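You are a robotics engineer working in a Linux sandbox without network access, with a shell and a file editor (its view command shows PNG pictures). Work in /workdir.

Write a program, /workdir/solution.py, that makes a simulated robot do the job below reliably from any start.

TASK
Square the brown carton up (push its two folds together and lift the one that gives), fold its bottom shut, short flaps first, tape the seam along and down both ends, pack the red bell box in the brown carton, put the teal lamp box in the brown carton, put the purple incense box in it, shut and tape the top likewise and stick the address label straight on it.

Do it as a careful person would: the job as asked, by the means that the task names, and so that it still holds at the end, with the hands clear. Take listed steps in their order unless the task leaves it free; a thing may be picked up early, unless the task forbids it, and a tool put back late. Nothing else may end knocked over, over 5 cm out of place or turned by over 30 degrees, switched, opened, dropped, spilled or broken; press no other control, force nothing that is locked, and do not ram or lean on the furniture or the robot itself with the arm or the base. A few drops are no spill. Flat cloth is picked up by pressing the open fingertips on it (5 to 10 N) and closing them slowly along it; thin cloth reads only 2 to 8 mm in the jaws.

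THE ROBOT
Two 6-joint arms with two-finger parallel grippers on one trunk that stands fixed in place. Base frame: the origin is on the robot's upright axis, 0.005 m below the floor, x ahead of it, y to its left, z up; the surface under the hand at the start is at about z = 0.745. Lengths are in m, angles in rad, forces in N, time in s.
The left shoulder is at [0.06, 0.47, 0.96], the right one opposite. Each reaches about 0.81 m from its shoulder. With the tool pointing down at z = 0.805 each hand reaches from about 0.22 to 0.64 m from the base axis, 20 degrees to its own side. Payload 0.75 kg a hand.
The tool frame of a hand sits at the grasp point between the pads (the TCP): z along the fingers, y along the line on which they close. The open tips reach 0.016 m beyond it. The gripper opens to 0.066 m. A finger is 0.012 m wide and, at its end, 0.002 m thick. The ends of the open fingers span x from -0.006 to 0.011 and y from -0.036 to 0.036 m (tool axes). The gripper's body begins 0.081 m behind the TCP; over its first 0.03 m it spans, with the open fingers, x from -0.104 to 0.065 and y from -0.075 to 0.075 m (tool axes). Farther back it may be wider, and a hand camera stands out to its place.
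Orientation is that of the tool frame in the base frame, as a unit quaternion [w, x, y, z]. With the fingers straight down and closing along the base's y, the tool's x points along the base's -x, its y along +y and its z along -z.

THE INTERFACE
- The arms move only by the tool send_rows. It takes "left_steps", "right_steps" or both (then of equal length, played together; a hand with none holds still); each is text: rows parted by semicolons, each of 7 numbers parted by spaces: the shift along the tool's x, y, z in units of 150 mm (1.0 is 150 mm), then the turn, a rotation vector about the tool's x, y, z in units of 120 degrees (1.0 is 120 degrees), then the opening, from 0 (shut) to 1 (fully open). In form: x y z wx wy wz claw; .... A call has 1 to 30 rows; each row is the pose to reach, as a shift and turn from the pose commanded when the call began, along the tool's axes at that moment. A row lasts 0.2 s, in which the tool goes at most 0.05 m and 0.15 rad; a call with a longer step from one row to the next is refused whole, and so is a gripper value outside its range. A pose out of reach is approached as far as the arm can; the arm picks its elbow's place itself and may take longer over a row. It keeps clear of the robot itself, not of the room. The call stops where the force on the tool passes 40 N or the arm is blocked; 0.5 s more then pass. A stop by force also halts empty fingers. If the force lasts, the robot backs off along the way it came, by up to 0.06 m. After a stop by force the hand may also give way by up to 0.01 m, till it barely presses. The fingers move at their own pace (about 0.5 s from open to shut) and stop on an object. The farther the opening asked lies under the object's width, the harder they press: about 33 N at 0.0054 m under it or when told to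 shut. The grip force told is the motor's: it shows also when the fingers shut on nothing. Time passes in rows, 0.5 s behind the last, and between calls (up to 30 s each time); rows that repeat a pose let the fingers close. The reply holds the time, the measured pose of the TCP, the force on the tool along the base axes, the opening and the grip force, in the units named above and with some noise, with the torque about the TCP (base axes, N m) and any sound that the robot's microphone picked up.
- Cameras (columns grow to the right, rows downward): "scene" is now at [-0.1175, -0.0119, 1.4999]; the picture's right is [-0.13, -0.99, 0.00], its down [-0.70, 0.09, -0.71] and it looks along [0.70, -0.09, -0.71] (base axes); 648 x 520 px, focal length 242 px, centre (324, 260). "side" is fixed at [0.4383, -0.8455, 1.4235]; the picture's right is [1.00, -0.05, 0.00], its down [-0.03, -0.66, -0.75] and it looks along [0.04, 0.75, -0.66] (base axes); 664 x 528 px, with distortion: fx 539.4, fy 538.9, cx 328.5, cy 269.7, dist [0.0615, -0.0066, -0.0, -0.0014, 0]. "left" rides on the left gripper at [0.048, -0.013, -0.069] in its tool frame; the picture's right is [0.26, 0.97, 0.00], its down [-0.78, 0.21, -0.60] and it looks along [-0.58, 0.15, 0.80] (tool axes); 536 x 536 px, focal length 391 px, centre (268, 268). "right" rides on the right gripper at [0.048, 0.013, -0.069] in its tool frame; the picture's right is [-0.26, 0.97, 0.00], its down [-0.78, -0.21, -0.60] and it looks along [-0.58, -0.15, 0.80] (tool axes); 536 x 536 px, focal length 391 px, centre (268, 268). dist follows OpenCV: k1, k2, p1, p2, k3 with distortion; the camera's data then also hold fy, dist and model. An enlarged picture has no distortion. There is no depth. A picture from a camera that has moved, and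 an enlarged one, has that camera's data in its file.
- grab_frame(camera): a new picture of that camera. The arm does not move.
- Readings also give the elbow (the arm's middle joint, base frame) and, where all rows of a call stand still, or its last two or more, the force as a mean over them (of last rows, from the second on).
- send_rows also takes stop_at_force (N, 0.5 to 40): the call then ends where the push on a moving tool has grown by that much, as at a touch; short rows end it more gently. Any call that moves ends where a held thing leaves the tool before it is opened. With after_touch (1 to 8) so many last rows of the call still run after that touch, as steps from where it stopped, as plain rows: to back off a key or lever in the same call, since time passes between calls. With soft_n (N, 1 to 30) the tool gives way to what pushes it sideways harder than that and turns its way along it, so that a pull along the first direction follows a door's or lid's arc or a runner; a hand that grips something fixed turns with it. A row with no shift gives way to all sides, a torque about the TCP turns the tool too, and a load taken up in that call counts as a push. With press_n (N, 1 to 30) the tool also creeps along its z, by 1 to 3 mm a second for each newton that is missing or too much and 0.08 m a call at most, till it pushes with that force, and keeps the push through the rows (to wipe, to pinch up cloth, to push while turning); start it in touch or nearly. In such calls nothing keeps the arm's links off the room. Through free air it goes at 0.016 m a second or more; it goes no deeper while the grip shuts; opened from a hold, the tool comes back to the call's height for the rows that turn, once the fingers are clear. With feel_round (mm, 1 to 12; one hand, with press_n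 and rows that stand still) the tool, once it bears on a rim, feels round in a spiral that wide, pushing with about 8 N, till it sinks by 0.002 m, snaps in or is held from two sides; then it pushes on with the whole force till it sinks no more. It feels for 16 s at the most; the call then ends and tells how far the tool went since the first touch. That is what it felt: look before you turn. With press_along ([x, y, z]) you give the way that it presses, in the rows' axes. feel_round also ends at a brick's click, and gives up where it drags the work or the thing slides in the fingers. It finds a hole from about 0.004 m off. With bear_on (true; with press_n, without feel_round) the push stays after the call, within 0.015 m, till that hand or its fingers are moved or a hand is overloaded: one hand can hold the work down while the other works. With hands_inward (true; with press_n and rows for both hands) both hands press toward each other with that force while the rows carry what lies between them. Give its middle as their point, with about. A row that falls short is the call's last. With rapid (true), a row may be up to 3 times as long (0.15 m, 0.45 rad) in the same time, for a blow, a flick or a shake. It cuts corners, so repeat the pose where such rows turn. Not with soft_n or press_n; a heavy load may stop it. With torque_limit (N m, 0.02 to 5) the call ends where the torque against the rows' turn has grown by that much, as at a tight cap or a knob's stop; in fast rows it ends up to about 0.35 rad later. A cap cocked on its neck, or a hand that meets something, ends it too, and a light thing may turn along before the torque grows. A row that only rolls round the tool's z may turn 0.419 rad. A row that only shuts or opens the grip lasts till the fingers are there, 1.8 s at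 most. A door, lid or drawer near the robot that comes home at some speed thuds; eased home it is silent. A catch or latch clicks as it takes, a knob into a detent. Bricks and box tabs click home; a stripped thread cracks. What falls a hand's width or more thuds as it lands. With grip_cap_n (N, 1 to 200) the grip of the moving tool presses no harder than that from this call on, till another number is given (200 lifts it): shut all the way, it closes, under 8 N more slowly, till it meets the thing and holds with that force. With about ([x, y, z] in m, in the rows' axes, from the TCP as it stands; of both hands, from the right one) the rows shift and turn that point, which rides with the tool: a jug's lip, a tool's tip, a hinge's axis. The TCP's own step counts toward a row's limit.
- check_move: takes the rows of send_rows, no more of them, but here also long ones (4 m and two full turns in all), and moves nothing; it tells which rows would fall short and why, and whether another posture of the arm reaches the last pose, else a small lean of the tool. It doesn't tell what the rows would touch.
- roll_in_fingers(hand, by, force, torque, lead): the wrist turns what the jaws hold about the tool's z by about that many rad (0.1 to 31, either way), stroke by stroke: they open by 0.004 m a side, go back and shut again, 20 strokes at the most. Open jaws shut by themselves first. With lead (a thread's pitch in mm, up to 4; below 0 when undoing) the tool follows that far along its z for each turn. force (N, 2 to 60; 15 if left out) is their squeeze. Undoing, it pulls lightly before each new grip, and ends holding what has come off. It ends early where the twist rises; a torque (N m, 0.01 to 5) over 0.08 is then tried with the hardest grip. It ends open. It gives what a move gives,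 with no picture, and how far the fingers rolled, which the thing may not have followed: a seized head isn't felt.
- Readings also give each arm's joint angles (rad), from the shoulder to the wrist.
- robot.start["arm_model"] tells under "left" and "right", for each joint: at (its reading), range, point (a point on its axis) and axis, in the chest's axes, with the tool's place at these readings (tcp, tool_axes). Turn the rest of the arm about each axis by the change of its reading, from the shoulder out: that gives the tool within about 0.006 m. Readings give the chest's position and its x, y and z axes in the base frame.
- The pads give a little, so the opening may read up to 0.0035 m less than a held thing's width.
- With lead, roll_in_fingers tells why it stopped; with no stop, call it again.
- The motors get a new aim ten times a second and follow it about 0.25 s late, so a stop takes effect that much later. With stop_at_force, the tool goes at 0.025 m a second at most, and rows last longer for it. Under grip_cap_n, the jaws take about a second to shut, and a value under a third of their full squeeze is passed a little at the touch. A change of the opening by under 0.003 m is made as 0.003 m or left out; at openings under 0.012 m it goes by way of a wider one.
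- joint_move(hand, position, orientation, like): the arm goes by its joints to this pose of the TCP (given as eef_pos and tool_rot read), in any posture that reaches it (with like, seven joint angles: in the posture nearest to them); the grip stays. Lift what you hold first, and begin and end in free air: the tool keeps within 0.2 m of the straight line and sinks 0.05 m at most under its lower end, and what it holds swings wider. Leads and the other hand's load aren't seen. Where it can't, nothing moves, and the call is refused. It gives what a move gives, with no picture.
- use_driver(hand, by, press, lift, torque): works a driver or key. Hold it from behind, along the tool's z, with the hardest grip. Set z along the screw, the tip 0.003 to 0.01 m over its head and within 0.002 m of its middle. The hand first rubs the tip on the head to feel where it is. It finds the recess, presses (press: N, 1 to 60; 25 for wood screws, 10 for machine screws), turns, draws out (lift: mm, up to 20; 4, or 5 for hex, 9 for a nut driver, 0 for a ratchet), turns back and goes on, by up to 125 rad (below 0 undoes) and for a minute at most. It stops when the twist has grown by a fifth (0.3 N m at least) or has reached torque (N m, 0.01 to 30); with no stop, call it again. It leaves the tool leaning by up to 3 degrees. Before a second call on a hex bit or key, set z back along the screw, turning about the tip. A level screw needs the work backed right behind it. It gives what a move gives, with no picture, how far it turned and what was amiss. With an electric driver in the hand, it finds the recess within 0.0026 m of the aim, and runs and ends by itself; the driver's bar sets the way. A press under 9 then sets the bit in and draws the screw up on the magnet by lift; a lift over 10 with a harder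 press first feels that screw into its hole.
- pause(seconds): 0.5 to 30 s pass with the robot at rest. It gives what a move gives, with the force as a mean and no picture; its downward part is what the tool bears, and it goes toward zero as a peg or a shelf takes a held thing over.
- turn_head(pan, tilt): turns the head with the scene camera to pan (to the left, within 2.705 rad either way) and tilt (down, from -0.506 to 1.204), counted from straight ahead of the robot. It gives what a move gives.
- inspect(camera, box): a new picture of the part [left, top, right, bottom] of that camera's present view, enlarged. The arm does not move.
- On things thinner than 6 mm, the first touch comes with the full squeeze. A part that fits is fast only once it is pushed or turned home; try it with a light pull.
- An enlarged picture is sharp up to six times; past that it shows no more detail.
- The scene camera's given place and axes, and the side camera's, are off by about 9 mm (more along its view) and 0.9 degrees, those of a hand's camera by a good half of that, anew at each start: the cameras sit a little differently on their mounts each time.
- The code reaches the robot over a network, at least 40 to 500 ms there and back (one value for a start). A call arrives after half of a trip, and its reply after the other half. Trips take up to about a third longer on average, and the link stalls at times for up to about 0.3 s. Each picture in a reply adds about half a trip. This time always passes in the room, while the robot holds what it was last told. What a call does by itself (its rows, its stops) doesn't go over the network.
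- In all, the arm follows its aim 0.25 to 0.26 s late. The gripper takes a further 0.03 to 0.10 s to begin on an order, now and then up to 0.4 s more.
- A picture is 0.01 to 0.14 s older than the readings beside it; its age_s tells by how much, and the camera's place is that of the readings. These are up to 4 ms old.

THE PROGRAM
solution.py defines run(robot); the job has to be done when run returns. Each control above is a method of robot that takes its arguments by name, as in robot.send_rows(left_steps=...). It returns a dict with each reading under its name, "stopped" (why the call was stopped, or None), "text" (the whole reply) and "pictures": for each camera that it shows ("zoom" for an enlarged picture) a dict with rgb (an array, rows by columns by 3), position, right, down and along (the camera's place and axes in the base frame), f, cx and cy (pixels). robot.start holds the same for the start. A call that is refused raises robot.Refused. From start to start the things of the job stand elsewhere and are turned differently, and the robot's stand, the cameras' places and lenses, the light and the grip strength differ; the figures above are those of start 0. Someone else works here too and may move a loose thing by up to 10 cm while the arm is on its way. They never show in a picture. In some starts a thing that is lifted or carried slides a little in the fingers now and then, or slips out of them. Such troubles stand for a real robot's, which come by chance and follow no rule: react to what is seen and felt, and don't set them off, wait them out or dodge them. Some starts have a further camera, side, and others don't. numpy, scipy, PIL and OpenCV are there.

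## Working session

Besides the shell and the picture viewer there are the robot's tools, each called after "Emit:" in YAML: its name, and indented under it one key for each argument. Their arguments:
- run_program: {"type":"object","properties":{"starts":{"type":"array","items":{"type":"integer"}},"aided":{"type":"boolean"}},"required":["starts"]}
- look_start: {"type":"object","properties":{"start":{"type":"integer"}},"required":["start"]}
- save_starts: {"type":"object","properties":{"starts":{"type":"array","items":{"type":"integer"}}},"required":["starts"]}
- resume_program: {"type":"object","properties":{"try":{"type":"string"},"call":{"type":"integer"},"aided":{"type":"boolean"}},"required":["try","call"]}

Start 0 reads:
time_s: 0.0
left_eef_pos: [0.3409, 0.0957, 0.9882]
left_tool_rot: [-0.004, 0.001, 1.0, 0.006]
left_wrist_force: [1.2, -1.0, 0.3]
left_ft_torque: [-0.01, 0.05, -0.01]
left_width: 0.0659
left_grip_force: 0.1
left_joint angles: [0.927, 0.4, 0.0, 1.255, -0.002, 1.501, 0.925]
left_elbow: [0.1631, 0.3331, 1.213]
right_eef_pos: [0.3629, -0.2086, 1.0374]
right_tool_rot: [-0.004, -0.002, 1.0, -0.003]
right_wrist_force: [-0.7, 0.0, -0.3]
right_ft_torque: [-0.01, 0.05, 0.03]
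right_width: 0.0659
right_grip_force: 0.0
right_joint angles: [0.712, 0.147, 0.0, 1.463, 0.0, 1.545, 0.709]
right_elbow: [0.138, -0.4029, 1.2481]
chest position: [-0.0001, -0.0001, 0.96]
chest axes: [[1.0, -0.0001, 0.0], [0.0001, 1.0, 0.0], [0.0, 0.0, 1.0]]
head pan, tilt: [-0.133, 0.787]
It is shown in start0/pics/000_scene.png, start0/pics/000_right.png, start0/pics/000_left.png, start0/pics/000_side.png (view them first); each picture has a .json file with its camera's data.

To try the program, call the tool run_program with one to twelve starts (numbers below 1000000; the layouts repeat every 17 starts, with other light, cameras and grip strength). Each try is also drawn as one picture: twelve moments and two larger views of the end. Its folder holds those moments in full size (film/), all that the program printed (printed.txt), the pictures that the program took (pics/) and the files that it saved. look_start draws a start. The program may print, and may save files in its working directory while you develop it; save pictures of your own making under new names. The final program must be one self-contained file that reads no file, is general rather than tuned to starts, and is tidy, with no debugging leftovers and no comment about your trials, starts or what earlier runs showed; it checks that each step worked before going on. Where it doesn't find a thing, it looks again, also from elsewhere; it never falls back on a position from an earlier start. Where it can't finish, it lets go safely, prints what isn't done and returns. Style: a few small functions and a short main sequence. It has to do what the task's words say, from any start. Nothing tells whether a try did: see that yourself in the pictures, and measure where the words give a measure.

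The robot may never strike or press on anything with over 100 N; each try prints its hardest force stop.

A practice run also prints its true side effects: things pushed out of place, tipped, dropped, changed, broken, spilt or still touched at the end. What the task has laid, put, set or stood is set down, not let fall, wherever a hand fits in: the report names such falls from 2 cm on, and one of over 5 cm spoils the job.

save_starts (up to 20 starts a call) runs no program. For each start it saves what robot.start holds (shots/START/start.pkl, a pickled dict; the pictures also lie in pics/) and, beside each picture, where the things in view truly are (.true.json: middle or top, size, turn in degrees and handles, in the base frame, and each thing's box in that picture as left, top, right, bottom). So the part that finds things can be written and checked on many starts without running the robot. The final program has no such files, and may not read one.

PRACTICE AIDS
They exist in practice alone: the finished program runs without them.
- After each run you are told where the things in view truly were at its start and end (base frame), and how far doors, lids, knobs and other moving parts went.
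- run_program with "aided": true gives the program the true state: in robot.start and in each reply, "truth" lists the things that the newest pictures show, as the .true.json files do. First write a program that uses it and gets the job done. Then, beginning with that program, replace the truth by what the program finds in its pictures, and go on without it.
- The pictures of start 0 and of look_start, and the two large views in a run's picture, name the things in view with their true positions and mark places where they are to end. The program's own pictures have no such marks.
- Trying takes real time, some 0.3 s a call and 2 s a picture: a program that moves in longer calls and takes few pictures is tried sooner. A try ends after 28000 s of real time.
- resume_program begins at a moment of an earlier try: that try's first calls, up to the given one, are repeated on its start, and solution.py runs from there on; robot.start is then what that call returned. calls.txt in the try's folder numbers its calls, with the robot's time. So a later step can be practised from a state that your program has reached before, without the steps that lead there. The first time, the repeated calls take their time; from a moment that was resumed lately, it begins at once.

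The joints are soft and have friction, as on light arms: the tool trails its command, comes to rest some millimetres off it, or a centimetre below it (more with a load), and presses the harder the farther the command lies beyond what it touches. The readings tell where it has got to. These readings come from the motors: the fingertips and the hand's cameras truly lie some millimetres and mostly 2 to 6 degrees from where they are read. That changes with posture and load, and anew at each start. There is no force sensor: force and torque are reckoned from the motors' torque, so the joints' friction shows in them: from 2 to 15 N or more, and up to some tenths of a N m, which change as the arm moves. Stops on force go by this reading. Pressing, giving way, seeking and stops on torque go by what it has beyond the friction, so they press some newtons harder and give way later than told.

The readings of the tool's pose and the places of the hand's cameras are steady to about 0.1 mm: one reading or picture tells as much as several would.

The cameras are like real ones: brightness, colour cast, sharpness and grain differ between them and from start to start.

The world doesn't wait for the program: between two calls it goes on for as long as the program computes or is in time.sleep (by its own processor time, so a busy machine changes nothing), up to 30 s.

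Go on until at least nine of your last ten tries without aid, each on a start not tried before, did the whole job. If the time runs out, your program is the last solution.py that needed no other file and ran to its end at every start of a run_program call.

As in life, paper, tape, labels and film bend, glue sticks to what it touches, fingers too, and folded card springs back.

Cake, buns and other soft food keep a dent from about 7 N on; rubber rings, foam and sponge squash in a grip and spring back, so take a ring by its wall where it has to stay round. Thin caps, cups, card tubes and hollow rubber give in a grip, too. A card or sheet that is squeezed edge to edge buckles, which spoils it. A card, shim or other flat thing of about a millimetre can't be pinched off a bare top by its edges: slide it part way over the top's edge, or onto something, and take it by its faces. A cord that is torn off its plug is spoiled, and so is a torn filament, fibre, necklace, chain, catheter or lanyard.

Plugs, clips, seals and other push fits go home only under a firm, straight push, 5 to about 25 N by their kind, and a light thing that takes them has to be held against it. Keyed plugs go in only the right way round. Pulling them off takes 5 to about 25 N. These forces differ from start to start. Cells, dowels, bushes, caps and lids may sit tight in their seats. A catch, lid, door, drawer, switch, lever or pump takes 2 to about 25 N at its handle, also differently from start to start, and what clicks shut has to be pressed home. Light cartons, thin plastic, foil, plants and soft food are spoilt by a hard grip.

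```bash
cd /workdir; ls -laR . | head -50; cat start0/pics/*.json; nproc; free -g; python3 -V
```

```text
.:
total 16
drwxr-xr-x  4 agent agent 4096 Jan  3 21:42 .
drwxr-xr-x 22 root  root  4096 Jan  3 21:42 ..
drwxr-xr-x  2 agent agent 4096 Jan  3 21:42 pics
drwxr-xr-x  3 agent agent 4096 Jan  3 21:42 start0

./pics:
total 8
drwxr-xr-x 2 agent agent 4096 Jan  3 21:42 .
drwxr-xr-x 4 agent agent 4096 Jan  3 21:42 ..

./start0:
total 12
drwxr-xr-x 3 agent agent 4096 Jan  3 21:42 .
drwxr-xr-x 4 agent agent 4096 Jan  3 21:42 ..
drwxr-xr-x 2 agent agent 4096 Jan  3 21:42 pics

./start0/pics:
total 1880
drwxr-xr-x 2 agent agent   4096 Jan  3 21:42 .
drwxr-xr-x 3 agent agent   4096 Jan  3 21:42 ..
-rw-r--r-- 1 agent agent    197 Jan  1  1970 000_left.json
-rw-r--r-- 1 agent agent 378468 Jan  1  1970 000_left.png
-rw-r--r-- 1 agent agent    200 Jan  1  1970 000_right.json
-rw-r--r-- 1 agent agent 414725 Jan  1  1970 000_right.png
-rw-r--r-- 1 agent agent    200 Jan  1  1970 000_scene.json
-rw-r--r-- 1 agent agent 544458 Jan  1  1970 000_scene.png
-rw-r--r-- 1 agent agent    275 Jan  1  1970 000_side.json
-rw-r--r-- 1 agent agent 555026 Jan  1  1970 000_side.png
{"position": [0.293, 0.0828, 1.0586], "right": [-0.2552, 0.9668, 0.0126], "down": [0.7801, 0.1982, 0.5934], "along": [0.5712, 0.1613, -0.8048], "f": 391.3, "cx": 268.0, "cy": 268.0, "age_s": 0.035}{"position": [0.3146, -0.1952, 1.1073], "right": [0.2517, 0.9678, -0.0094], "down": [0.7813, -0.1975, 0.5921], "along": [0.5712, -0.1564, -0.8058], "f": 391.3, "cx": 268.0, "cy": 268.0, "age_s": 0.03}{"position": [-0.1175, -0.0119, 1.4999], "right": [-0.1321, -0.9912, 0.0], "down": [-0.702, 0.0935, -0.7061], "along": [0.6999, -0.0933, -0.7082], "f": 242.3, "cx": 324.0, "cy": 260.0, "age_s": 0.015}{"position": [0.4383, -0.8455,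 1.4235], "right": [0.9987, -0.0509, 0.0], "down": [-0.0335, -0.6571, -0.7531], "along": [0.0383, 0.7521, -0.6579], "f": 539.4, "cx": 328.5, "cy": 269.7, "fy": 538.9, "dist": [0.0615, -0.0066, -0.0, -0.0014, 0], "model": "radial", "age_s": 0.02}2
               total        used        free      shared  buff/cache   available
Mem:               3           0           3           0           0           3
Swap:              0           0           0
Python 3.13.15
```

View /workdir/start0/pics/000_scene.png

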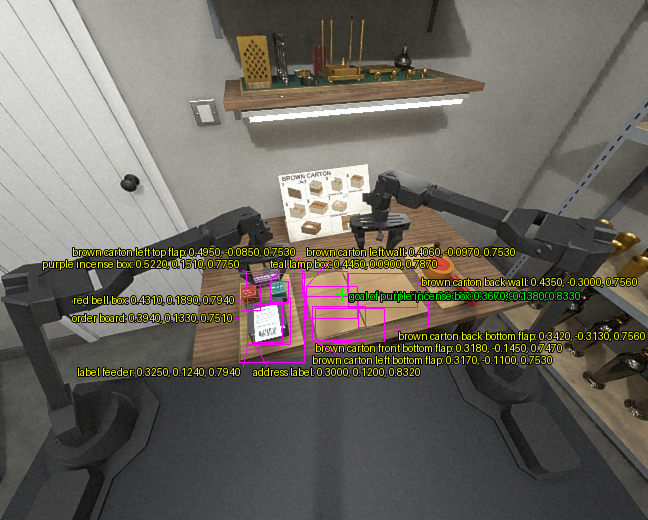

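View /workdir/start0/pics/000_side.png

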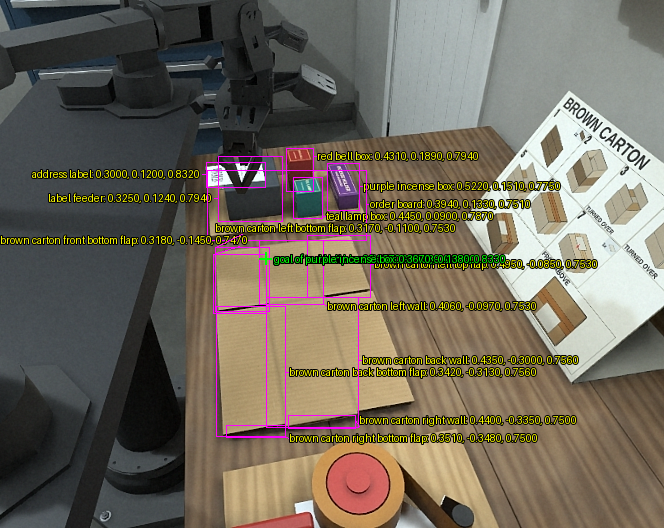

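View /workdir/start0/pics/000_left.png

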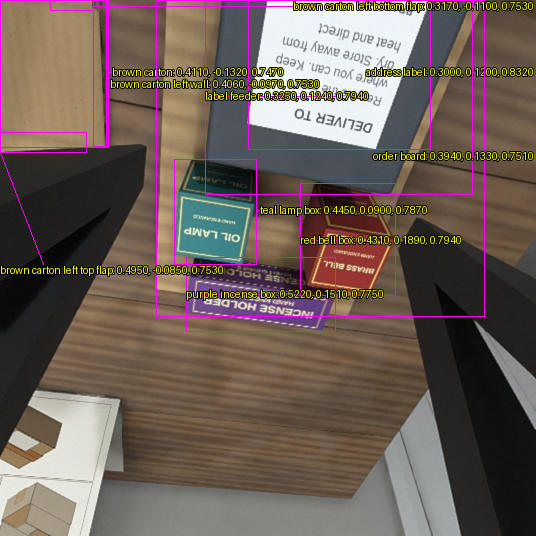

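View /workdir/start0/pics/000_right.png

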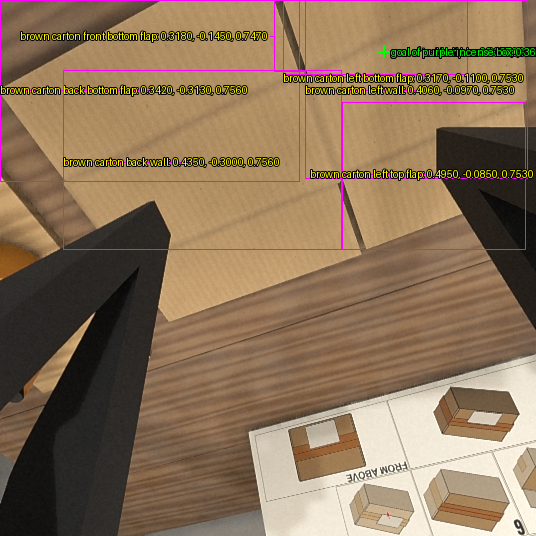

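Emit:
save_starts:
  starts: [0,1,2,3,4,5,6,7,8,9,10,11,12,13,14,15,16]

```text
shots/0: start.pkl, pics/000_scene.true.json, pics/000_right.true.json, pics/000_left.true.json, pics/000_side.true.json
shots/1: start.pkl, pics/000_scene.true.json, pics/000_right.true.json, pics/000_left.true.json, pics/000_side.true.json
shots/2: start.pkl, pics/000_scene.true.json, pics/000_right.true.json, pics/000_left.true.json, pics/000_side.true.json
shots/3: start.pkl, pics/000_scene.true.json, pics/000_right.true.json, pics/000_left.true.json, pics/000_side.true.json
shots/4: start.pkl, pics/000_scene.true.json, pics/000_right.true.json, pics/000_left.true.json, pics/000_side.true.json
shots/5: start.pkl, pics/000_scene.true.json, pics/000_right.true.json, pics/000_left.true.json, pics/000_side.true.json
shots/6: start.pkl, pics/000_scene.true.json, pics/000_right.true.json, pics/000_left.true.json, pics/000_side.true.json
shots/7: start.pkl, pics/000_scene.true.json, pics/000_right.true.json, pics/000_left.true.json, pics/000_side.true.json
shots/8: start.pkl, pics/000_scene.true.json, pics/000_right.true.json, pics/000_left.true.json, pics/000_side.true.json
shots/9: start.pkl, pics/000_scene.true.json, pics/000_right.true.json, pics/000_left.true.json, pics/000_side.true.json
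shots/10: start.pkl, pics/000_scene.true.json, pics/000_right.true.json, pics/000_left.true.json, pics/000_side.true.json
shots/11: start.pkl, pics/000_scene.true.json, pics/000_right.true.json, pics/000_left.true.json, pics/000_side.true.json
shots/12: start.pkl, pics/000_scene.true.json, pics/000_right.true.json, pics/000_left.true.json, pics/000_side.true.json
shots/13: start.pkl, pics/000_scene.true.json, pics/000_right.true.json, pics/000_left.true.json, pics/000_side.true.json
shots/14: start.pkl, pics/000_scene.true.json, pics/000_right.true.json, pics/000_left.true.json, pics/000_side.true.json
shots/15: start.pkl, pics/000_scene.true.json, pics/000_right.true.json, pics/000_left.true.json, pics/000_side.true.json
shots/16: start.pkl, pics/000_scene.true.json, pics/000_right.true.json, pics/000_left.true.json, pics/000_side.true.json
```

```bash
cd /workdir; ls -la shots/0 shots/0/pics; cat shots/0/pics/000_scene.true.json; echo; cat shots/0/pics/000_side.true.json; echo; python3 -c "
import pickle
d=pickle.load(open('shots/0/start.pkl','rb'))
for k,v in d.items():
    if k!='pictures': print(k,':',v)
"
```

```text
shots/0:
total 3716
drwxr-xr-x  3 agent agent    4096 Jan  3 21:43 .
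drwxr-xr-x 19 agent agent    4096 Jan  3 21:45 ..
drwxr-xr-x  2 agent agent    4096 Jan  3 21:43 pics
-rw-r--r--  1 agent agent 3791672 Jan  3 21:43 start.pkl

shots/0/pics:
total 1908
drwxr-xr-x 2 agent agent   4096 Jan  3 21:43 .
drwxr-xr-x 3 agent agent   4096 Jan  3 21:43 ..
-rw-r--r-- 1 agent agent    197 Jan  1  1970 000_left.json
-rw-r--r-- 1 agent agent 380031 Jan  1  1970 000_left.png
-rw-r--r-- 1 agent agent   3123 Jan  1  1970 000_left.true.json
-rw-r--r-- 1 agent agent    200 Jan  1  1970 000_right.json
-rw-r--r-- 1 agent agent 425249 Jan  1  1970 000_right.png
-rw-r--r-- 1 agent agent   3014 Jan  1  1970 000_right.true.json
-rw-r--r-- 1 agent agent    200 Jan  1  1970 000_scene.json
-rw-r--r-- 1 agent agent 552712 Jan  1  1970 000_scene.png
-rw-r--r-- 1 agent agent   3202 Jan  1  1970 000_scene.true.json
-rw-r--r-- 1 agent agent    275 Jan  1  1970 000_side.json
-rw-r--r-- 1 agent agent 551032 Jan  1  1970 000_side.png
-rw-r--r-- 1 agent agent   3260 Jan  1  1970 000_side.true.json
{"time_s": 0.0, "things": [{"name": "brown carton", "centre": [0.411, -0.132, 0.747], "size": [0.24, 0.101, 0.004], "yaw": -82.0, "tilt": 0, "foot_top_z": [0.745, 0.748]}, {"name": "red bell box", "centre": [0.431, 0.189, 0.794], "size": [0.05, 0.05, 0.075], "yaw": -82.0, "tilt": 0, "foot_top_z": [0.757, 0.832], "box": [241, 285, 260, 310]}, {"name": "brown carton inside", "top": [0.367, -0.138, 0.833], "size": [0.228, 0.158], "yaw": -82.0}, {"name": "teal lamp box", "centre": [0.445, 0.09, 0.787], "size": [0.052, 0.052, 0.06], "yaw": -82.0, "tilt": 0, "foot_top_z": [0.757, 0.817], "box": [270, 281, 288, 302]}, {"name": "purple incense box", "centre": [0.522, 0.151, 0.775], "size": [0.13, 0.042, 0.036], "yaw": -82.0, "tilt": 0, "foot_top_z": [0.757, 0.793], "box": [246, 271, 279,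 289]}, {"name": "address label", "centre": [0.3, 0.12, 0.832], "size": [0.076, 0.114, 0.0], "yaw": -82.0, "tilt": 0, "foot_top_z": [0.831, 0.833], "box": [253, 304, 282, 342]}, {"name": "label feeder", "centre": [0.325, 0.124, 0.794], "size": [0.12, 0.118, 0.075], "yaw": -82.0, "tilt": 0, "foot_top_z": [0.757, 0.832], "box": [247, 297, 290, 344]}, {"name": "order board", "centre": [0.394, 0.133, 0.751], "size": [0.2, 0.32, 0.012], "yaw": -82.0, "tilt": 0, "foot_top_z": [0.745, 0.757], "box": [239, 273, 304, 362]}, {"name": "brown carton back bottom flap", "centre": [0.342, -0.313, 0.756], "handles": [[0.313, -0.357, 0.756]], "moves": "turns", "axis": [0.14, -0.99, 0.0], "pivot": [0.385, -0.307, 0.756], "now": 0.0, "shut_open": [90.0, 0.0], "box": [358, 293, 428, 327]}, {"name": "brown carton front bottom flap", "centre": [0.318, -0.145, 0.747], "handles": [[0.278, -0.111, 0.747]], "moves": "turns", "axis": [-0.14, 0.99, 0.0], "pivot": [0.361, -0.139, 0.747], "now": 0.0, "shut_open": [90.0, 0.0], "box": [315, 308, 384, 341]}, {"name": "brown carton back wall", "centre": [0.435, -0.3, 0.756], "moves": "turns", "axis": [-0.99, -0.14, 0.0], "pivot": [0.452, -0.419, 0.754], "now": 178.0, "shut_open": [90.0, 0.0], "box": [348, 273, 417, 307]}, {"name": "brown carton left bottom flap", "centre": [0.317, -0.11, 0.753], "handles": [[0.286, -0.142, 0.754]], "moves": "turns", "axis": [0.14, -0.99, 0.03], "pivot": [0.36, -0.104, 0.753], "now": 0.0, "shut_open": [90.0, 0.0], "box": [312, 306, 365, 340]}, {"name": "brown carton left wall", "centre": [0.406, -0.097, 0.753], "moves": "turns", "axis": [-0.99, -0.14, 0.0], "pivot": [0.418, -0.181, 0.755], "now": 2.0, "shut_open": [90.0, 0.0], "box": [306, 286, 357, 318]}, {"name": "brown carton right bottom flap", "centre": [0.351, -0.348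, 0.75], "handles": [[0.312, -0.325, 0.749]], "moves": "turns", "axis": [-0.14, 0.99, -0.03], "pivot": [0.393, -0.342, 0.75], "now": -0.0, "shut_open": [90.0, 0.0]}, {"name": "brown carton right wall", "centre": [0.44, -0.335, 0.75], "moves": "turns", "axis": [-0.99, -0.14, 0.0], "pivot": [0.428, -0.251, 0.748], "now": 2.0, "shut_open": [90.0, 0.0]}, {"name": "brown carton left top flap", "centre": [0.495, -0.085, 0.753], "handles": [[0.53, -0.08, 0.753]], "moves": "turns", "axis": [-0.14, 0.99, -0.03], "pivot": [0.452, -0.091, 0.753], "now": 0.0, "shut_open": [90.0, 0.0], "box": [302, 271, 347, 296]}]}
{"time_s": 0.0, "things": [{"name": "brown carton", "centre": [0.411, -0.132, 0.747], "size": [0.24, 0.101, 0.004], "yaw": -82.0, "tilt": 0, "foot_top_z": [0.745, 0.748]}, {"name": "red bell box", "centre": [0.431, 0.189, 0.794], "size": [0.05, 0.05, 0.075], "yaw": -82.0, "tilt": 0, "foot_top_z": [0.757, 0.832], "box": [286, 148, 313, 191]}, {"name": "brown carton inside", "top": [0.367, -0.138, 0.833], "size": [0.228, 0.158], "yaw": -82.0}, {"name": "teal lamp box", "centre": [0.445, 0.09, 0.787], "size": [0.052, 0.052, 0.06], "yaw": -82.0, "tilt": 0, "foot_top_z": [0.757, 0.817], "box": [293, 177, 322, 218]}, {"name": "purple incense box", "centre": [0.522, 0.151, 0.775], "size": [0.13, 0.042, 0.036], "yaw": -82.0, "tilt": 0, "foot_top_z": [0.757, 0.793], "box": [327, 163, 359, 210]}, {"name": "address label", "centre": [0.3, 0.12, 0.832], "size": [0.076, 0.114, 0.0], "yaw": -82.0, "tilt": 0, "foot_top_z": [0.831, 0.833], "box": [206, 162, 265, 187]}, {"name": "label feeder", "centre": [0.325, 0.124, 0.794], "size": [0.12, 0.118, 0.075], "yaw": -82.0, "tilt": 0, "foot_top_z": [0.757, 0.832], "box": [218, 156, 282, 221]}, {"name": "order board", "centre": [0.394, 0.133,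 0.751], "size": [0.2, 0.32, 0.012], "yaw": -82.0, "tilt": 0, "foot_top_z": [0.745, 0.757], "box": [207, 170, 366, 240]}, {"name": "brown carton back bottom flap", "centre": [0.342, -0.313, 0.756], "handles": [[0.313, -0.357, 0.756]], "moves": "turns", "axis": [0.14, -0.99, 0.0], "pivot": [0.385, -0.307, 0.756], "now": 0.0, "shut_open": [90.0, 0.0], "box": [216, 306, 285, 436]}, {"name": "brown carton front bottom flap", "centre": [0.318, -0.145, 0.747], "handles": [[0.278, -0.111, 0.747]], "moves": "turns", "axis": [-0.14, 0.99, 0.0], "pivot": [0.361, -0.139, 0.747], "now": 0.0, "shut_open": [90.0, 0.0], "box": [213, 254, 266, 313]}, {"name": "brown carton back wall", "centre": [0.435, -0.3, 0.756], "moves": "turns", "axis": [-0.99, -0.14, 0.0], "pivot": [0.452, -0.419, 0.754], "now": 178.0, "shut_open": [90.0, 0.0], "box": [266, 297, 358, 427]}, {"name": "brown carton left bottom flap", "centre": [0.317, -0.11, 0.753], "handles": [[0.286, -0.142, 0.754]], "moves": "turns", "axis": [0.14, -0.99, 0.03], "pivot": [0.36, -0.104, 0.753], "now": 0.0, "shut_open": [90.0, 0.0], "box": [215, 247, 269, 311]}, {"name": "brown carton left wall", "centre": [0.406, -0.097, 0.753], "moves": "turns", "axis": [-0.99, -0.14, 0.0], "pivot": [0.418, -0.181, 0.755], "now": 2.0, "shut_open": [90.0, 0.0], "box": [259, 240, 323, 304]}, {"name": "brown carton right bottom flap", "centre": [0.351, -0.348, 0.75], "handles": [[0.312, -0.325, 0.749]], "moves": "turns", "axis": [-0.14, 0.99, -0.03], "pivot": [0.393, -0.342, 0.75], "now": -0.0, "shut_open": [90.0, 0.0], "box": [226, 425, 285, 437]}, {"name": "brown carton right wall", "centre": [0.44, -0.335, 0.75], "moves": "turns", "axis": [-0.99, -0.14, 0.0], "pivot": [0.428, -0.251, 0.748], "now": 2.0, "shut_open": [90.0, 0.0], "box": [288, 415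, 355, 428]}, {"name": "brown carton left top flap", "centre": [0.495, -0.085, 0.753], "handles": [[0.53, -0.08, 0.753]], "moves": "turns", "axis": [-0.14, 0.99, -0.03], "pivot": [0.452, -0.091, 0.753], "now": 0.0, "shut_open": [90.0, 0.0], "box": [307, 235, 370, 297]}]}
stopped : None
text : time_s: 0.0
left_eef_pos: [0.3409, 0.0957, 0.9882]
left_tool_rot: [-0.004, 0.001, 1.0, 0.006]
left_wrist_force: [1.2, -1.0, 0.3]
left_ft_torque: [-0.01, 0.05, -0.01]
left_width: 0.0659
left_grip_force: 0.1
left_joint angles: [0.927, 0.4, 0.0, 1.255, -0.002, 1.501, 0.925]
left_elbow: [0.1631, 0.3331, 1.213]
right_eef_pos: [0.3629, -0.2086, 1.0374]
right_tool_rot: [-0.004, -0.002, 1.0, -0.003]
right_wrist_force: [-0.7, 0.0, -0.3]
right_ft_torque: [-0.01, 0.05, 0.03]
right_width: 0.0659
right_grip_force: 0.0
right_joint angles: [0.712, 0.147, 0.0, 1.463, 0.0, 1.545, 0.709]
right_elbow: [0.138, -0.4029, 1.2481]
chest position: [-0.0001, -0.0001, 0.96]
chest axes: [[1.0, -0.0001, 0.0], [0.0001, 1.0, 0.0], [0.0, 0.0, 1.0]]
head pan, tilt: [-0.133, 0.787]
time_s : 0.0
left_eef_pos : [0.3409, 0.0957, 0.9882]
left_tool_rot : [-0.004, 0.001, 1.0, 0.006]
left_wrist_force : [1.2, -1.0, 0.3]
left_ft_torque : [-0.01, 0.05, -0.01]
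left_width : 0.0659
left_grip_force : 0.1
left_joint angles : [0.927, 0.4, 0.0, 1.255, -0.002, 1.501, 0.925]
left_elbow : [0.1631, 0.3331, 1.213]
right_eef_pos : [0.3629, -0.2086, 1.0374]
right_tool_rot : [-0.004, -0.002, 1.0, -0.003]
right_wrist_force : [-0.7, 0.0, -0.3]
right_ft_torque : [-0.01, 0.05, 0.03]
right_width : 0.0659
right_grip_force : 0.0
right_joint angles : [0.712, 0.147, 0.0, 1.463, 0.0, 1.545, 0.709]
right_elbow : [0.138, -0.4029, 1.2481]
chest position : [-0.0001, -0.0001, 0.96]
chest axes : [[1.0, -0.0001, 0.0], [0.0001, 1.0, 0.0], [0.0, 0.0, 1.0]]
head pan, tilt : [-0.133, 0.787]
arm_model : {'left': {'at': [0.92729, 0.40003, 0.0, 1.25472, -0.00087, 1.50081, 0.9252], 'range': [[-3.05433, 3.05433], [-1.81514, 1.22173], [0.0, 0.0], [0.03491, 3.10669], [-3.05433, 3.05433], [-1.8326, 2.19911], [-3.05433, 3.05433]], 'point': [[0.06, 0.47, -0.0481], [0.06, 0.47, 0.0], [0.06, 0.47, 0.0], [0.163, 0.3327, 0.2531], [0.2826, 0.1732, 0.2364], [0.3424, 0.0935, 0.228], [0.3416, 0.0948, 0.1232]], 'axis': [[0.0, 0.0, -1.0], [0.8, 0.6, 0.0], [0.0, 0.0, 0.0], [0.8, 0.6, 0.0], [-0.5979, 0.7972, 0.0839], [0.8, 0.6, 0.0009], [0.0077, -0.0118, 0.9999]], 'slides': [False, False, False, False, False, False, False], 'tcp': [0.3409, 0.0959, 0.0283], 'tool_axes': [[-1.0, 0.0013, 0.0069], [0.0014, 0.9999, 0.0117], [-0.0069, 0.0118, -0.9999]]}, 'right': {'at': [0.71227, 0.14591, 0.0, 1.46189, -0.00017, 1.54462, 0.70808], 'range': [[-3.05433, 3.05433], [-1.81514, 1.22173], [0.0, 0.0], [0.03491, 3.10669], [-3.05433, 3.05433], [-1.8326, 2.19911], [-3.05433, 3.05433]], 'point': [[0.06, -0.47, -0.048], [0.06, -0.47, 0.0], [0.06, -0.47, 0.0], [0.1376, -0.403, 0.2881], [0.2889, -0.2723, 0.2807], [0.3645, -0.207, 0.277], [0.3637, -0.2078, 0.1723]], 'axis': [[0.0, 0.0, 1.0], [-0.6536, 0.7568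, 0.0], [0.0, 0.0, 0.0], [-0.6536, 0.7568, 0.0], [0.7563, 0.6531, -0.0371], [-0.6536, 0.7568, -0.0002], [-0.0081, -0.0073, -0.9999]], 'slides': [False, False, False, False, False, False, False], 'tcp': [0.363, -0.2085, 0.0773], 'tool_axes': [[-1.0, -0.0034, 0.0074], [-0.0035, 1.0, -0.0072], [-0.0074, -0.0073, -0.9999]]}}
```

```bash
cd /workdir; python3 -c "
import json,glob
for s in range(17):
    th={}
    for f in sorted(glob.glob(f'shots/{s}/pics/*.true.json')):
        for t in json.load(open(f))['things']:
            th[t['name']]=t
    print('START',s)
    for n,t in th.items():
        if 'flap' in n or 'wall' in n: continue
        print('  ',n,t.get('centre',t.get('top')),t.get('size'),t.get('yaw'))
"
python3 -c "
from PIL import Image
import glob
for cam in ['scene','side']:
    ims=[Image.open(f'/workdir/shots/{s}/pics/000_{cam}.png') for s in range(17)]
    print([i.size for i in ims])
"

```

```text
START 0
   brown carton [0.411, -0.132, 0.747] [0.24, 0.101, 0.004] -82.0
   red bell box [0.431, 0.189, 0.794] [0.05, 0.05, 0.075] -82.0
   brown carton inside [0.367, -0.138, 0.833] [0.228, 0.158] -82.0
   teal lamp box [0.445, 0.09, 0.787] [0.052, 0.052, 0.06] -82.0
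   purple incense box [0.522, 0.151, 0.775] [0.13, 0.042, 0.036] -82.0
   address label [0.3, 0.12, 0.832] [0.076, 0.114, 0.0] -82.0
   label feeder [0.325, 0.124, 0.794] [0.12, 0.118, 0.075] -82.0
   order board [0.394, 0.133, 0.751] [0.2, 0.32, 0.012] -82.0
START 1
   brown carton [0.416, -0.099, 0.747] [0.24, 0.101, 0.004] -95.0
   red bell box [0.521, 0.23, 0.794] [0.05, 0.05, 0.075] -94.0
   brown carton inside [0.371, -0.096, 0.833] [0.228, 0.158] -95.0
   teal lamp box [0.514, 0.13, 0.787] [0.052, 0.052, 0.06] -94.0
   purple incense box [0.603, 0.174, 0.775] [0.13, 0.042, 0.036] -94.0
   address label [0.378, 0.19, 0.832] [0.076, 0.114, 0.0] -94.0
   label feeder [0.404, 0.188, 0.794] [0.12, 0.118, 0.075] -94.0
START 2
   brown carton [0.491, -0.129, 0.747] [0.24, 0.101, 0.004] -85.0
   red bell box [0.504, 0.203, 0.794] [0.05, 0.05, 0.075] -81.0
   brown carton inside [0.447, -0.132, 0.833] [0.228, 0.158] -85.0
   teal lamp box [0.521, 0.104, 0.787] [0.052, 0.052, 0.06] -81.0
   purple incense box [0.596, 0.167, 0.775] [0.13, 0.042, 0.036] -81.0
   address label [0.374, 0.131, 0.832] [0.076, 0.114, 0.0] -81.0
   label feeder [0.4, 0.135, 0.794] [0.12, 0.118, 0.075] -81.0
   order board [0.468, 0.146, 0.751] [0.2, 0.32, 0.012] -81.0
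START 3
   brown carton [0.44, -0.084, 0.751] [0.24, 0.101, 0.004] -83.0
   red bell box [0.527, 0.228, 0.799] [0.05, 0.05, 0.075] -94.0
   brown carton inside [0.395, -0.09, 0.838] [0.228, 0.158] -83.0
   teal lamp box [0.521, 0.128, 0.791] [0.052, 0.052, 0.06] -94.0
   purple incense box [0.609, 0.172, 0.779] [0.13, 0.042, 0.036] -94.0
   address label [0.384, 0.188, 0.837] [0.076, 0.114, 0.0] -94.0
   label feeder [0.41, 0.186, 0.799] [0.12, 0.118, 0.075] -94.0
START 4
   brown carton [0.423, -0.133, 0.739] [0.24, 0.101, 0.004] -80.0
   red bell box [0.485, 0.208, 0.787] [0.05, 0.05, 0.075] -87.0
   brown carton inside [0.379, -0.14, 0.826] [0.228, 0.158] -80.0
   teal lamp box [0.49, 0.108, 0.779] [0.052, 0.052, 0.06] -87.0
   purple incense box [0.572, 0.163, 0.767] [0.13, 0.042, 0.036] -87.0
   address label [0.348, 0.15, 0.825] [0.076, 0.114, 0.0] -87.0
   label feeder [0.374, 0.152, 0.787] [0.12, 0.118, 0.075] -87.0
   order board [0.442, 0.156, 0.743] [0.2, 0.32, 0.012] -87.0
START 5
   brown carton [0.407, -0.077, 0.751] [0.24, 0.101, 0.004] -79.0
   red bell box [0.443, 0.223, 0.799] [0.05, 0.05, 0.075] -86.0
   brown carton inside [0.363, -0.086, 0.838] [0.228, 0.158] -79.0
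   teal lamp box [0.449, 0.123, 0.792] [0.052, 0.052, 0.06] -86.0
   purple incense box [0.531, 0.178, 0.78] [0.13, 0.042, 0.036] -86.0
   address label [0.306, 0.164, 0.837] [0.076, 0.114, 0.0] -86.0
   label feeder [0.332, 0.166, 0.799] [0.12, 0.118, 0.075] -86.0
START 6
   brown carton [0.436, -0.104, 0.739] [0.24, 0.101, 0.004] -94.0
   red bell box [0.556, 0.175, 0.787] [0.05, 0.05, 0.075] -97.0
   brown carton inside [0.392, -0.101, 0.826] [0.228, 0.158] -94.0
   teal lamp box [0.545, 0.076, 0.779] [0.052, 0.052, 0.06] -97.0
   purple incense box [0.635, 0.115, 0.767] [0.13, 0.042, 0.036] -97.0
   address label [0.411, 0.141, 0.824] [0.076, 0.114, 0.0] -97.0
   label feeder [0.437, 0.138, 0.787] [0.12, 0.118, 0.075] -97.0
   order board [0.506, 0.13, 0.743] [0.2, 0.32, 0.012] -97.0
START 7
   brown carton [0.397, -0.072, 0.746] [0.24, 0.101, 0.004] -80.0
   red bell box [0.46, 0.238, 0.794] [0.05, 0.05, 0.075] -81.0
   brown carton inside [0.353, -0.08, 0.833] [0.228, 0.158] -80.0
   teal lamp box [0.476, 0.139, 0.786] [0.052, 0.052, 0.06] -81.0
   purple incense box [0.552, 0.202, 0.774] [0.13, 0.042, 0.036] -81.0
   address label [0.33, 0.166, 0.832] [0.076, 0.114, 0.0] -81.0
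START 8
   brown carton [0.443, -0.138, 0.739] [0.24, 0.101, 0.004] -86.0
   red bell box [0.488, 0.18, 0.786] [0.05, 0.05, 0.075] -86.0
   brown carton inside [0.399, -0.141, 0.825] [0.228, 0.158] -86.0
   teal lamp box [0.494, 0.08, 0.779] [0.052, 0.052, 0.06] -86.0
   purple incense box [0.576, 0.136, 0.767] [0.13, 0.042, 0.036] -86.0
   address label [0.351, 0.121, 0.824] [0.076, 0.114, 0.0] -86.0
   label feeder [0.377, 0.123, 0.786] [0.12, 0.118, 0.075] -86.0
   red tape gun [0.454, -0.563, 0.778] [0.307, 0.125, 0.058] 4.0
START 9
   brown carton [0.419, -0.1, 0.74] [0.24, 0.101, 0.004] -97.0
   red bell box [0.601, 0.188, 0.788] [0.05, 0.05, 0.075] -102.0
   brown carton inside [0.375, -0.094, 0.827] [0.228, 0.158] -97.0
   teal lamp box [0.58, 0.09, 0.78] [0.052, 0.052, 0.06] -102.0
   purple incense box [0.674, 0.121, 0.768] [0.13, 0.042, 0.036] -102.0
   address label [0.454, 0.169, 0.825] [0.076, 0.114, 0.0] -102.0
   label feeder [0.479, 0.163, 0.788] [0.12, 0.118, 0.075] -102.0
   order board [0.547, 0.149, 0.744] [0.2, 0.32, 0.012] -102.0
START 10
   brown carton [0.395, -0.15, 0.747] [0.24, 0.101, 0.004] -69.0
   red bell box [0.482, 0.181, 0.794] [0.05, 0.05, 0.075] -88.0
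   brown carton inside [0.354, -0.166, 0.833] [0.228, 0.158] -69.0
   teal lamp box [0.485, 0.081, 0.787] [0.052, 0.052, 0.06] -88.0
   purple incense box [0.568, 0.133, 0.775] [0.13, 0.042, 0.036] -88.0
   address label [0.343, 0.127, 0.832] [0.076, 0.114, 0.0] -88.0
   label feeder [0.369, 0.128, 0.794] [0.12, 0.118, 0.075] -88.0
   order board [0.438, 0.13, 0.751] [0.2, 0.32, 0.012] -88.0
START 11
   brown carton [0.415, -0.123, 0.75] [0.24, 0.101, 0.004] -114.0
   red bell box [0.55, 0.154, 0.797] [0.05, 0.05, 0.075] -104.0
   brown carton inside [0.374, -0.105, 0.836] [0.228, 0.158] -114.0
   teal lamp box [0.526, 0.057, 0.79] [0.052, 0.052, 0.06] -104.0
   purple incense box [0.62, 0.085, 0.778] [0.13, 0.042, 0.036] -104.0
   address label [0.402, 0.139, 0.835] [0.076, 0.114, 0.0] -104.0
   red tape gun [0.331, -0.532, 0.789] [0.307, 0.125, 0.058] -14.0
   tape gun board [0.351, -0.54, 0.754] [0.17, 0.32, 0.012] -103.0
   label feeder [0.427, 0.133, 0.797] [0.12, 0.118, 0.075] -104.0
START 12
   brown carton [0.385, -0.217, 0.734] [0.24, 0.101, 0.004] -91.0
   red bell box [0.514, 0.124, 0.781] [0.05, 0.05, 0.075] -99.0
   brown carton inside [0.341, -0.217, 0.82] [0.228, 0.158] -91.0
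   teal lamp box [0.497, 0.025, 0.774] [0.052, 0.052, 0.06] -99.0
   purple incense box [0.589, 0.061, 0.762] [0.13, 0.042, 0.036] -99.0
   address label [0.367, 0.098, 0.819] [0.076, 0.114, 0.0] -99.0
   label feeder [0.393, 0.093, 0.781] [0.12, 0.118, 0.075] -99.0
   order board [0.461, 0.082, 0.738] [0.2, 0.32, 0.012] -99.0
START 13
   brown carton [0.416, -0.18, 0.732] [0.24, 0.101, 0.004] -91.0
   red bell box [0.457, 0.137, 0.78] [0.05, 0.05, 0.075] -89.0
   brown carton inside [0.371, -0.179, 0.819] [0.228, 0.158] -91.0
   teal lamp box [0.459, 0.037, 0.772] [0.052, 0.052, 0.06] -89.0
   purple incense box [0.543, 0.088, 0.76] [0.13, 0.042, 0.036] -89.0
   address label [0.318, 0.085, 0.817] [0.076, 0.114, 0.0] -89.0
   label feeder [0.344, 0.085, 0.78] [0.12, 0.118, 0.075] -89.0
   order board [0.413, 0.086, 0.736] [0.2, 0.32, 0.012] -89.0
START 14
   brown carton [0.45, -0.121, 0.742] [0.24, 0.101, 0.004] -102.0
   red bell box [0.581, 0.173, 0.789] [0.05, 0.05, 0.075] -102.0
   brown carton inside [0.407, -0.111, 0.828] [0.228, 0.158] -102.0
   teal lamp box [0.559, 0.076, 0.782] [0.052, 0.052, 0.06] -102.0
   purple incense box [0.653, 0.106, 0.77] [0.13, 0.042, 0.036] -102.0
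   address label [0.433, 0.154, 0.827] [0.076, 0.114, 0.0] -102.0
   label feeder [0.459, 0.149, 0.789] [0.12, 0.118, 0.075] -102.0
   order board [0.526, 0.134, 0.746] [0.2, 0.32, 0.012] -102.0
START 15
   brown carton [0.471, -0.164, 0.734] [0.24, 0.101, 0.004] -88.0
   red bell box [0.524, 0.153, 0.781] [0.05, 0.05, 0.075] -88.0
   brown carton inside [0.426, -0.166, 0.82] [0.228, 0.158] -88.0
   teal lamp box [0.528, 0.053, 0.774] [0.052, 0.052, 0.06] -88.0
   purple incense box [0.611, 0.106, 0.762] [0.13, 0.042, 0.036] -88.0
   address label [0.386, 0.098, 0.819] [0.076, 0.114, 0.0] -88.0
START 16
   brown carton [0.333, -0.19, 0.741] [0.24, 0.101, 0.004] -94.0
   red bell box [0.463, 0.121, 0.789] [0.05, 0.05, 0.075] -95.0
   brown carton inside [0.289, -0.187, 0.828] [0.228, 0.158] -94.0
   teal lamp box [0.456, 0.021, 0.781] [0.052, 0.052, 0.06] -95.0
   purple incense box [0.544, 0.065, 0.769] [0.13, 0.042, 0.036] -95.0
   address label [0.32, 0.082, 0.826] [0.076, 0.114, 0.0] -95.0
   red tape gun [0.357, -0.65, 0.78] [0.307, 0.125, 0.058] 0.0
   label feeder [0.346, 0.08, 0.789] [0.12, 0.118, 0.075] -95.0
[(648, 520), (648, 520), (648, 520), (648, 520), (648, 520), (648, 520), (648, 520), (648, 520), (648, 520), (648, 520), (648, 520), (648, 520), (648, 520), (648, 520), (648, 520), (648, 520), (648, 520)]
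[(664, 528), (664, 528), (664, 528), (664, 528), (664, 528), (664, 528), (664, 528), (664, 528), (664, 528), (664, 528), (664, 528), (664, 528), (664, 528), (664, 528), (664, 528), (664, 528), (664, 528)]
```

View /workdir/shots/0/pics/000_scene.png

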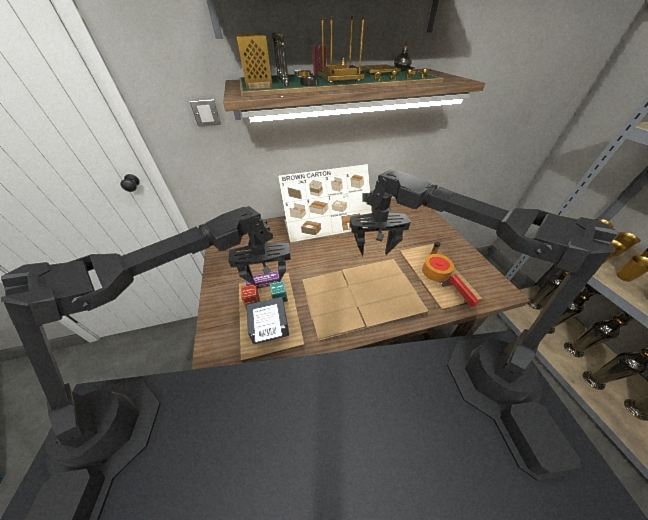

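```bash
cd /workdir; cat > solution.py <<'EOF'
import json
def run(robot):
    print(json.dumps(robot.start.get('truth')))
    print([m for m in dir(robot) if not m.startswith('_')])
    for cam,box in [('scene',[270,155,380,245]),('scene',[390,230,500,320]),('scene',[220,265,330,360]),('scene',[295,245,435,350]),('side',[450,80,664,390]),('side',[520,100,664,240]),('side',[470,170,600,300]),('side',[500,240,640,380]),('side',[195,130,370,250]),('side',[200,400,500,528])]:
        r=robot.inspect(camera=cam,box=box)
        print(r['text']); print(json.dumps(r.get('truth')))
EOF
python3 -c "
from PIL import Image
for cam in ['scene','side']:
    ims=[Image.open(f'/workdir/shots/{s}/pics/000_{cam}.png') for s in range(1,17)]
    if cam=='scene': ims=[i.crop((150,120,550,400)) for i in ims]
    else: ims=[i.resize((400,318)) for i in ims]
    w,h=ims[0].size
    M=Image.new('RGB',(w*4,h*4))
    for k,i in enumerate(ims): M.paste(i,((k%4)*w,(k//4)*h))
    M.save(f'/workdir/pics/all_{cam}.png')
"
```

```text
(no output)
```

Emit:
run_program:
  starts: [0]
  aided: true

```text
start 0: the program ran to its end; ended at 3 s after 10 calls; force stops 0; side effects: none; picture: runs/002_start0/film.png
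truly, at the start (base frame, m): brown carton middle [0.411, -0.132, 0.747], turned -82.0 degrees; red bell box middle [0.431, 0.189, 0.794], turned -82.0 degrees; brown carton inside top [0.367, -0.138, 0.833], turned -82.0 degrees; teal lamp box middle [0.445, 0.09, 0.787], turned -82.0 degrees; purple incense box middle [0.522, 0.151, 0.775], turned -82.0 degrees; address label middle [0.3, 0.12, 0.832], turned -82.0 degrees; label feeder middle [0.325, 0.124, 0.794], turned -82.0 degrees; order board middle [0.394, 0.133, 0.751], turned -82.0 degrees; brown carton back bottom flap middle [0.342, -0.313, 0.756], turned to 0.0 degrees (shut 90.0, open 0.0); brown carton front bottom flap middle [0.318, -0.145, 0.747], turned to 0.0 degrees (shut 90.0, open 0.0); brown carton back wall middle [0.435, -0.3, 0.756], turned to 178.0 degrees (shut 90.0, open 0.0); brown carton left bottom flap middle [0.317, -0.11, 0.753], turned to 0.0 degrees (shut 90.0, open 0.0); brown carton left wall middle [0.406, -0.097, 0.753], turned to 2.0 degrees (shut 90.0, open 0.0); brown carton right bottom flap middle [0.351, -0.348, 0.75], turned to -0.0 degrees (shut 90.0, open 0.0); brown carton right wall middle [0.44, -0.335, 0.75], turned to 2.0 degrees (shut 90.0, open 0.0); brown carton left top flap middle [0.495, -0.085, 0.753], turned to 0.0 degrees (shut 90.0, open 0.0)
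truly, at the end (base frame, m): brown carton middle [0.411, -0.132, 0.747], turned -82.0 degrees; red bell box middle [0.431, 0.189, 0.794], turned -82.0 degrees; brown carton inside top [0.367, -0.138, 0.833], turned -82.0 degrees; teal lamp box middle [0.445, 0.09, 0.787], turned -82.0 degrees; purple incense box middle [0.522, 0.151, 0.775], turned -82.0 degrees; address label middle [0.3, 0.12, 0.832], turned -82.0 degrees; label feeder middle [0.325, 0.124, 0.794], turned -82.0 degrees; order board middle [0.394, 0.133, 0.751], turned -82.0 degrees; brown carton back bottom flap middle [0.342, -0.313, 0.756], turned to 0.0 degrees (shut 90.0, open 0.0); brown carton front bottom flap middle [0.318, -0.145, 0.747], turned to 0.0 degrees (shut 90.0, open 0.0); brown carton back wall middle [0.435, -0.3, 0.756], turned to 178.0 degrees (shut 90.0, open 0.0); brown carton left bottom flap middle [0.317, -0.11, 0.753], turned to 0.0 degrees (shut 90.0, open 0.0); brown carton left wall middle [0.406, -0.097, 0.753], turned to 2.0 degrees (shut 90.0, open 0.0); brown carton right bottom flap middle [0.351, -0.348, 0.75], turned to -0.0 degrees (shut 90.0, open 0.0); brown carton right wall middle [0.44, -0.335, 0.75], turned to 2.0 degrees (shut 90.0, open 0.0); brown carton left top flap middle [0.495, -0.085, 0.753], turned to 0.0 degrees (shut 90.0, open 0.0)
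truly, parts that move: brown carton back bottom flap turns from 90 (shut) to 0 (open) degrees: 0 at the start, 0 to 0 on the way, 0 at the end; brown carton front bottom flap turns from 90 (shut) to 0 (open) degrees: 0 at the start, 0 to 0 on the way, 0 at the end; brown carton back wall turns from 90 (shut) to 0 (open) degrees: 178 at the start, 178 to 178 on the way, 178 at the end; brown carton left bottom flap turns from 90 (shut) to 0 (open) degrees: 0 at the start, 0 to 0 on the way, 0 at the end; brown carton left wall turns from 90 (shut) to 0 (open) degrees: 2 at the start, 2 to 2 on the way, 2 at the end; brown carton right bottom flap turns from 90 (shut) to 0 (open) degrees: -0 at the start, -0 to -0 on the way, -0 at the end; brown carton right wall turns from 90 (shut) to 0 (open) degrees: 2 at the start, 2 to 2 on the way, 2 at the end; brown carton left top flap turns from 90 (shut) to 0 (open) degrees: 0 at the start, 0 to 0 on the way, 0 at the end
[0.367, -0.138, 0.833], "size": [0.228, 0.158], "yaw": -82.0}, {"name": "teal lamp box", "centre": [0.445, 0.09, 0.787], "size": [0.052, 0.052, 0.06], "yaw": -82.0, "tilt": 0, "foot_top_z": [0.757, 0.817]}, {"name": "purple incense box", "centre": [0.522, 0.151, 0.775], "size": [0.13, 0.042, 0.036], "yaw": -82.0, "tilt": 0, "foot_top_z": [0.757, 0.793]}, {"name": "address label", "centre": [0.3, 0.12, 0.832], "size": [0.076, 0.114, 0.0], "yaw": -82.0, "tilt": 0, "foot_top_z": [0.831, 0.833]}, {"name": "label feeder", "centre": [0.325, 0.124, 0.794], "size": [0.12, 0.118, 0.075], "yaw": -82.0, "tilt": 0, "foot_top_z": [0.757, 0.832]}, {"name": "order board", "centre": [0.394, 0.133, 0.751], "size": [0.2, 0.32, 0.012], "yaw": -82.0, "tilt": 0, "foot_top_z": [0.745, 0.757]}, {"name": "brown carton back bottom flap",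 "centre": [0.342, -0.313, 0.756], "handles": [[0.313, -0.357, 0.756]], "moves": "turns", "axis": [0.14, -0.99, 0.0], "pivot": [0.385, -0.307, 0.756], "now": 0.0, "shut_open": [90.0, 0.0]}, {"name": "brown carton front bottom flap", "centre": [0.318, -0.145, 0.747], "handles": [[0.278, -0.111, 0.747]], "moves": "turns", "axis": [-0.14, 0.99, 0.0], "pivot": [0.361, -0.139, 0.747], "now": 0.0, "shut_open": [90.0, 0.0]}, {"name": "brown carton back wall", "centre": [0.435, -0.3, 0.756], "moves": "turns", "axis": [-0.99, -0.14, 0.0], "pivot": [0.452, -0.419, 0.754], "now": 178.0, "shut_open": [90.0, 0.0]}, {"name": "brown carton left bottom flap", "centre": [0.317, -0.11, 0.753], "handles": [[0.286, -0.142, 0.754]], "moves": "turns", "axis": [0.14, -0.99, 0.03], "pivot": [0.36, -0.104, 0.753], "now": 0.0, "shut_open": [90.0, 0.0]}, {"name": "brown carton left wall", "centre": [0.406, -0.097, 0.753], "moves": "turns", "axis": [-0.99, -0.14, 0.0], "pivot": [0.418, -0.181, 0.755], "now": 2.0, "shut_open": [90.0, 0.0]}, {"name": "brown carton right bottom flap", "centre": [0.351, -0.348, 0.75], "handles": [[0.312, -0.325, 0.749]], "moves": "turns", "axis": [-0.14, 0.99, -0.03], "pivot": [0.393, -0.342, 0.75], "now": -0.0, "shut_open": [90.0, 0.0]}, {"name": "brown carton right wall", "centre": [0.44, -0.335, 0.75], "moves": "turns", "axis": [-0.99, -0.14, 0.0], "pivot": [0.428, -0.251, 0.748], "now": 2.0, "shut_open": [90.0, 0.0]}, {"name": "brown carton left top flap", "centre": [0.495, -0.085, 0.753], "handles": [[0.53, -0.08, 0.753]], "moves": "turns", "axis": [-0.14, 0.99, -0.03], "pivot": [0.452, -0.091, 0.753], "now": 0.0, "shut_open": [90.0, 0.0]}]
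```

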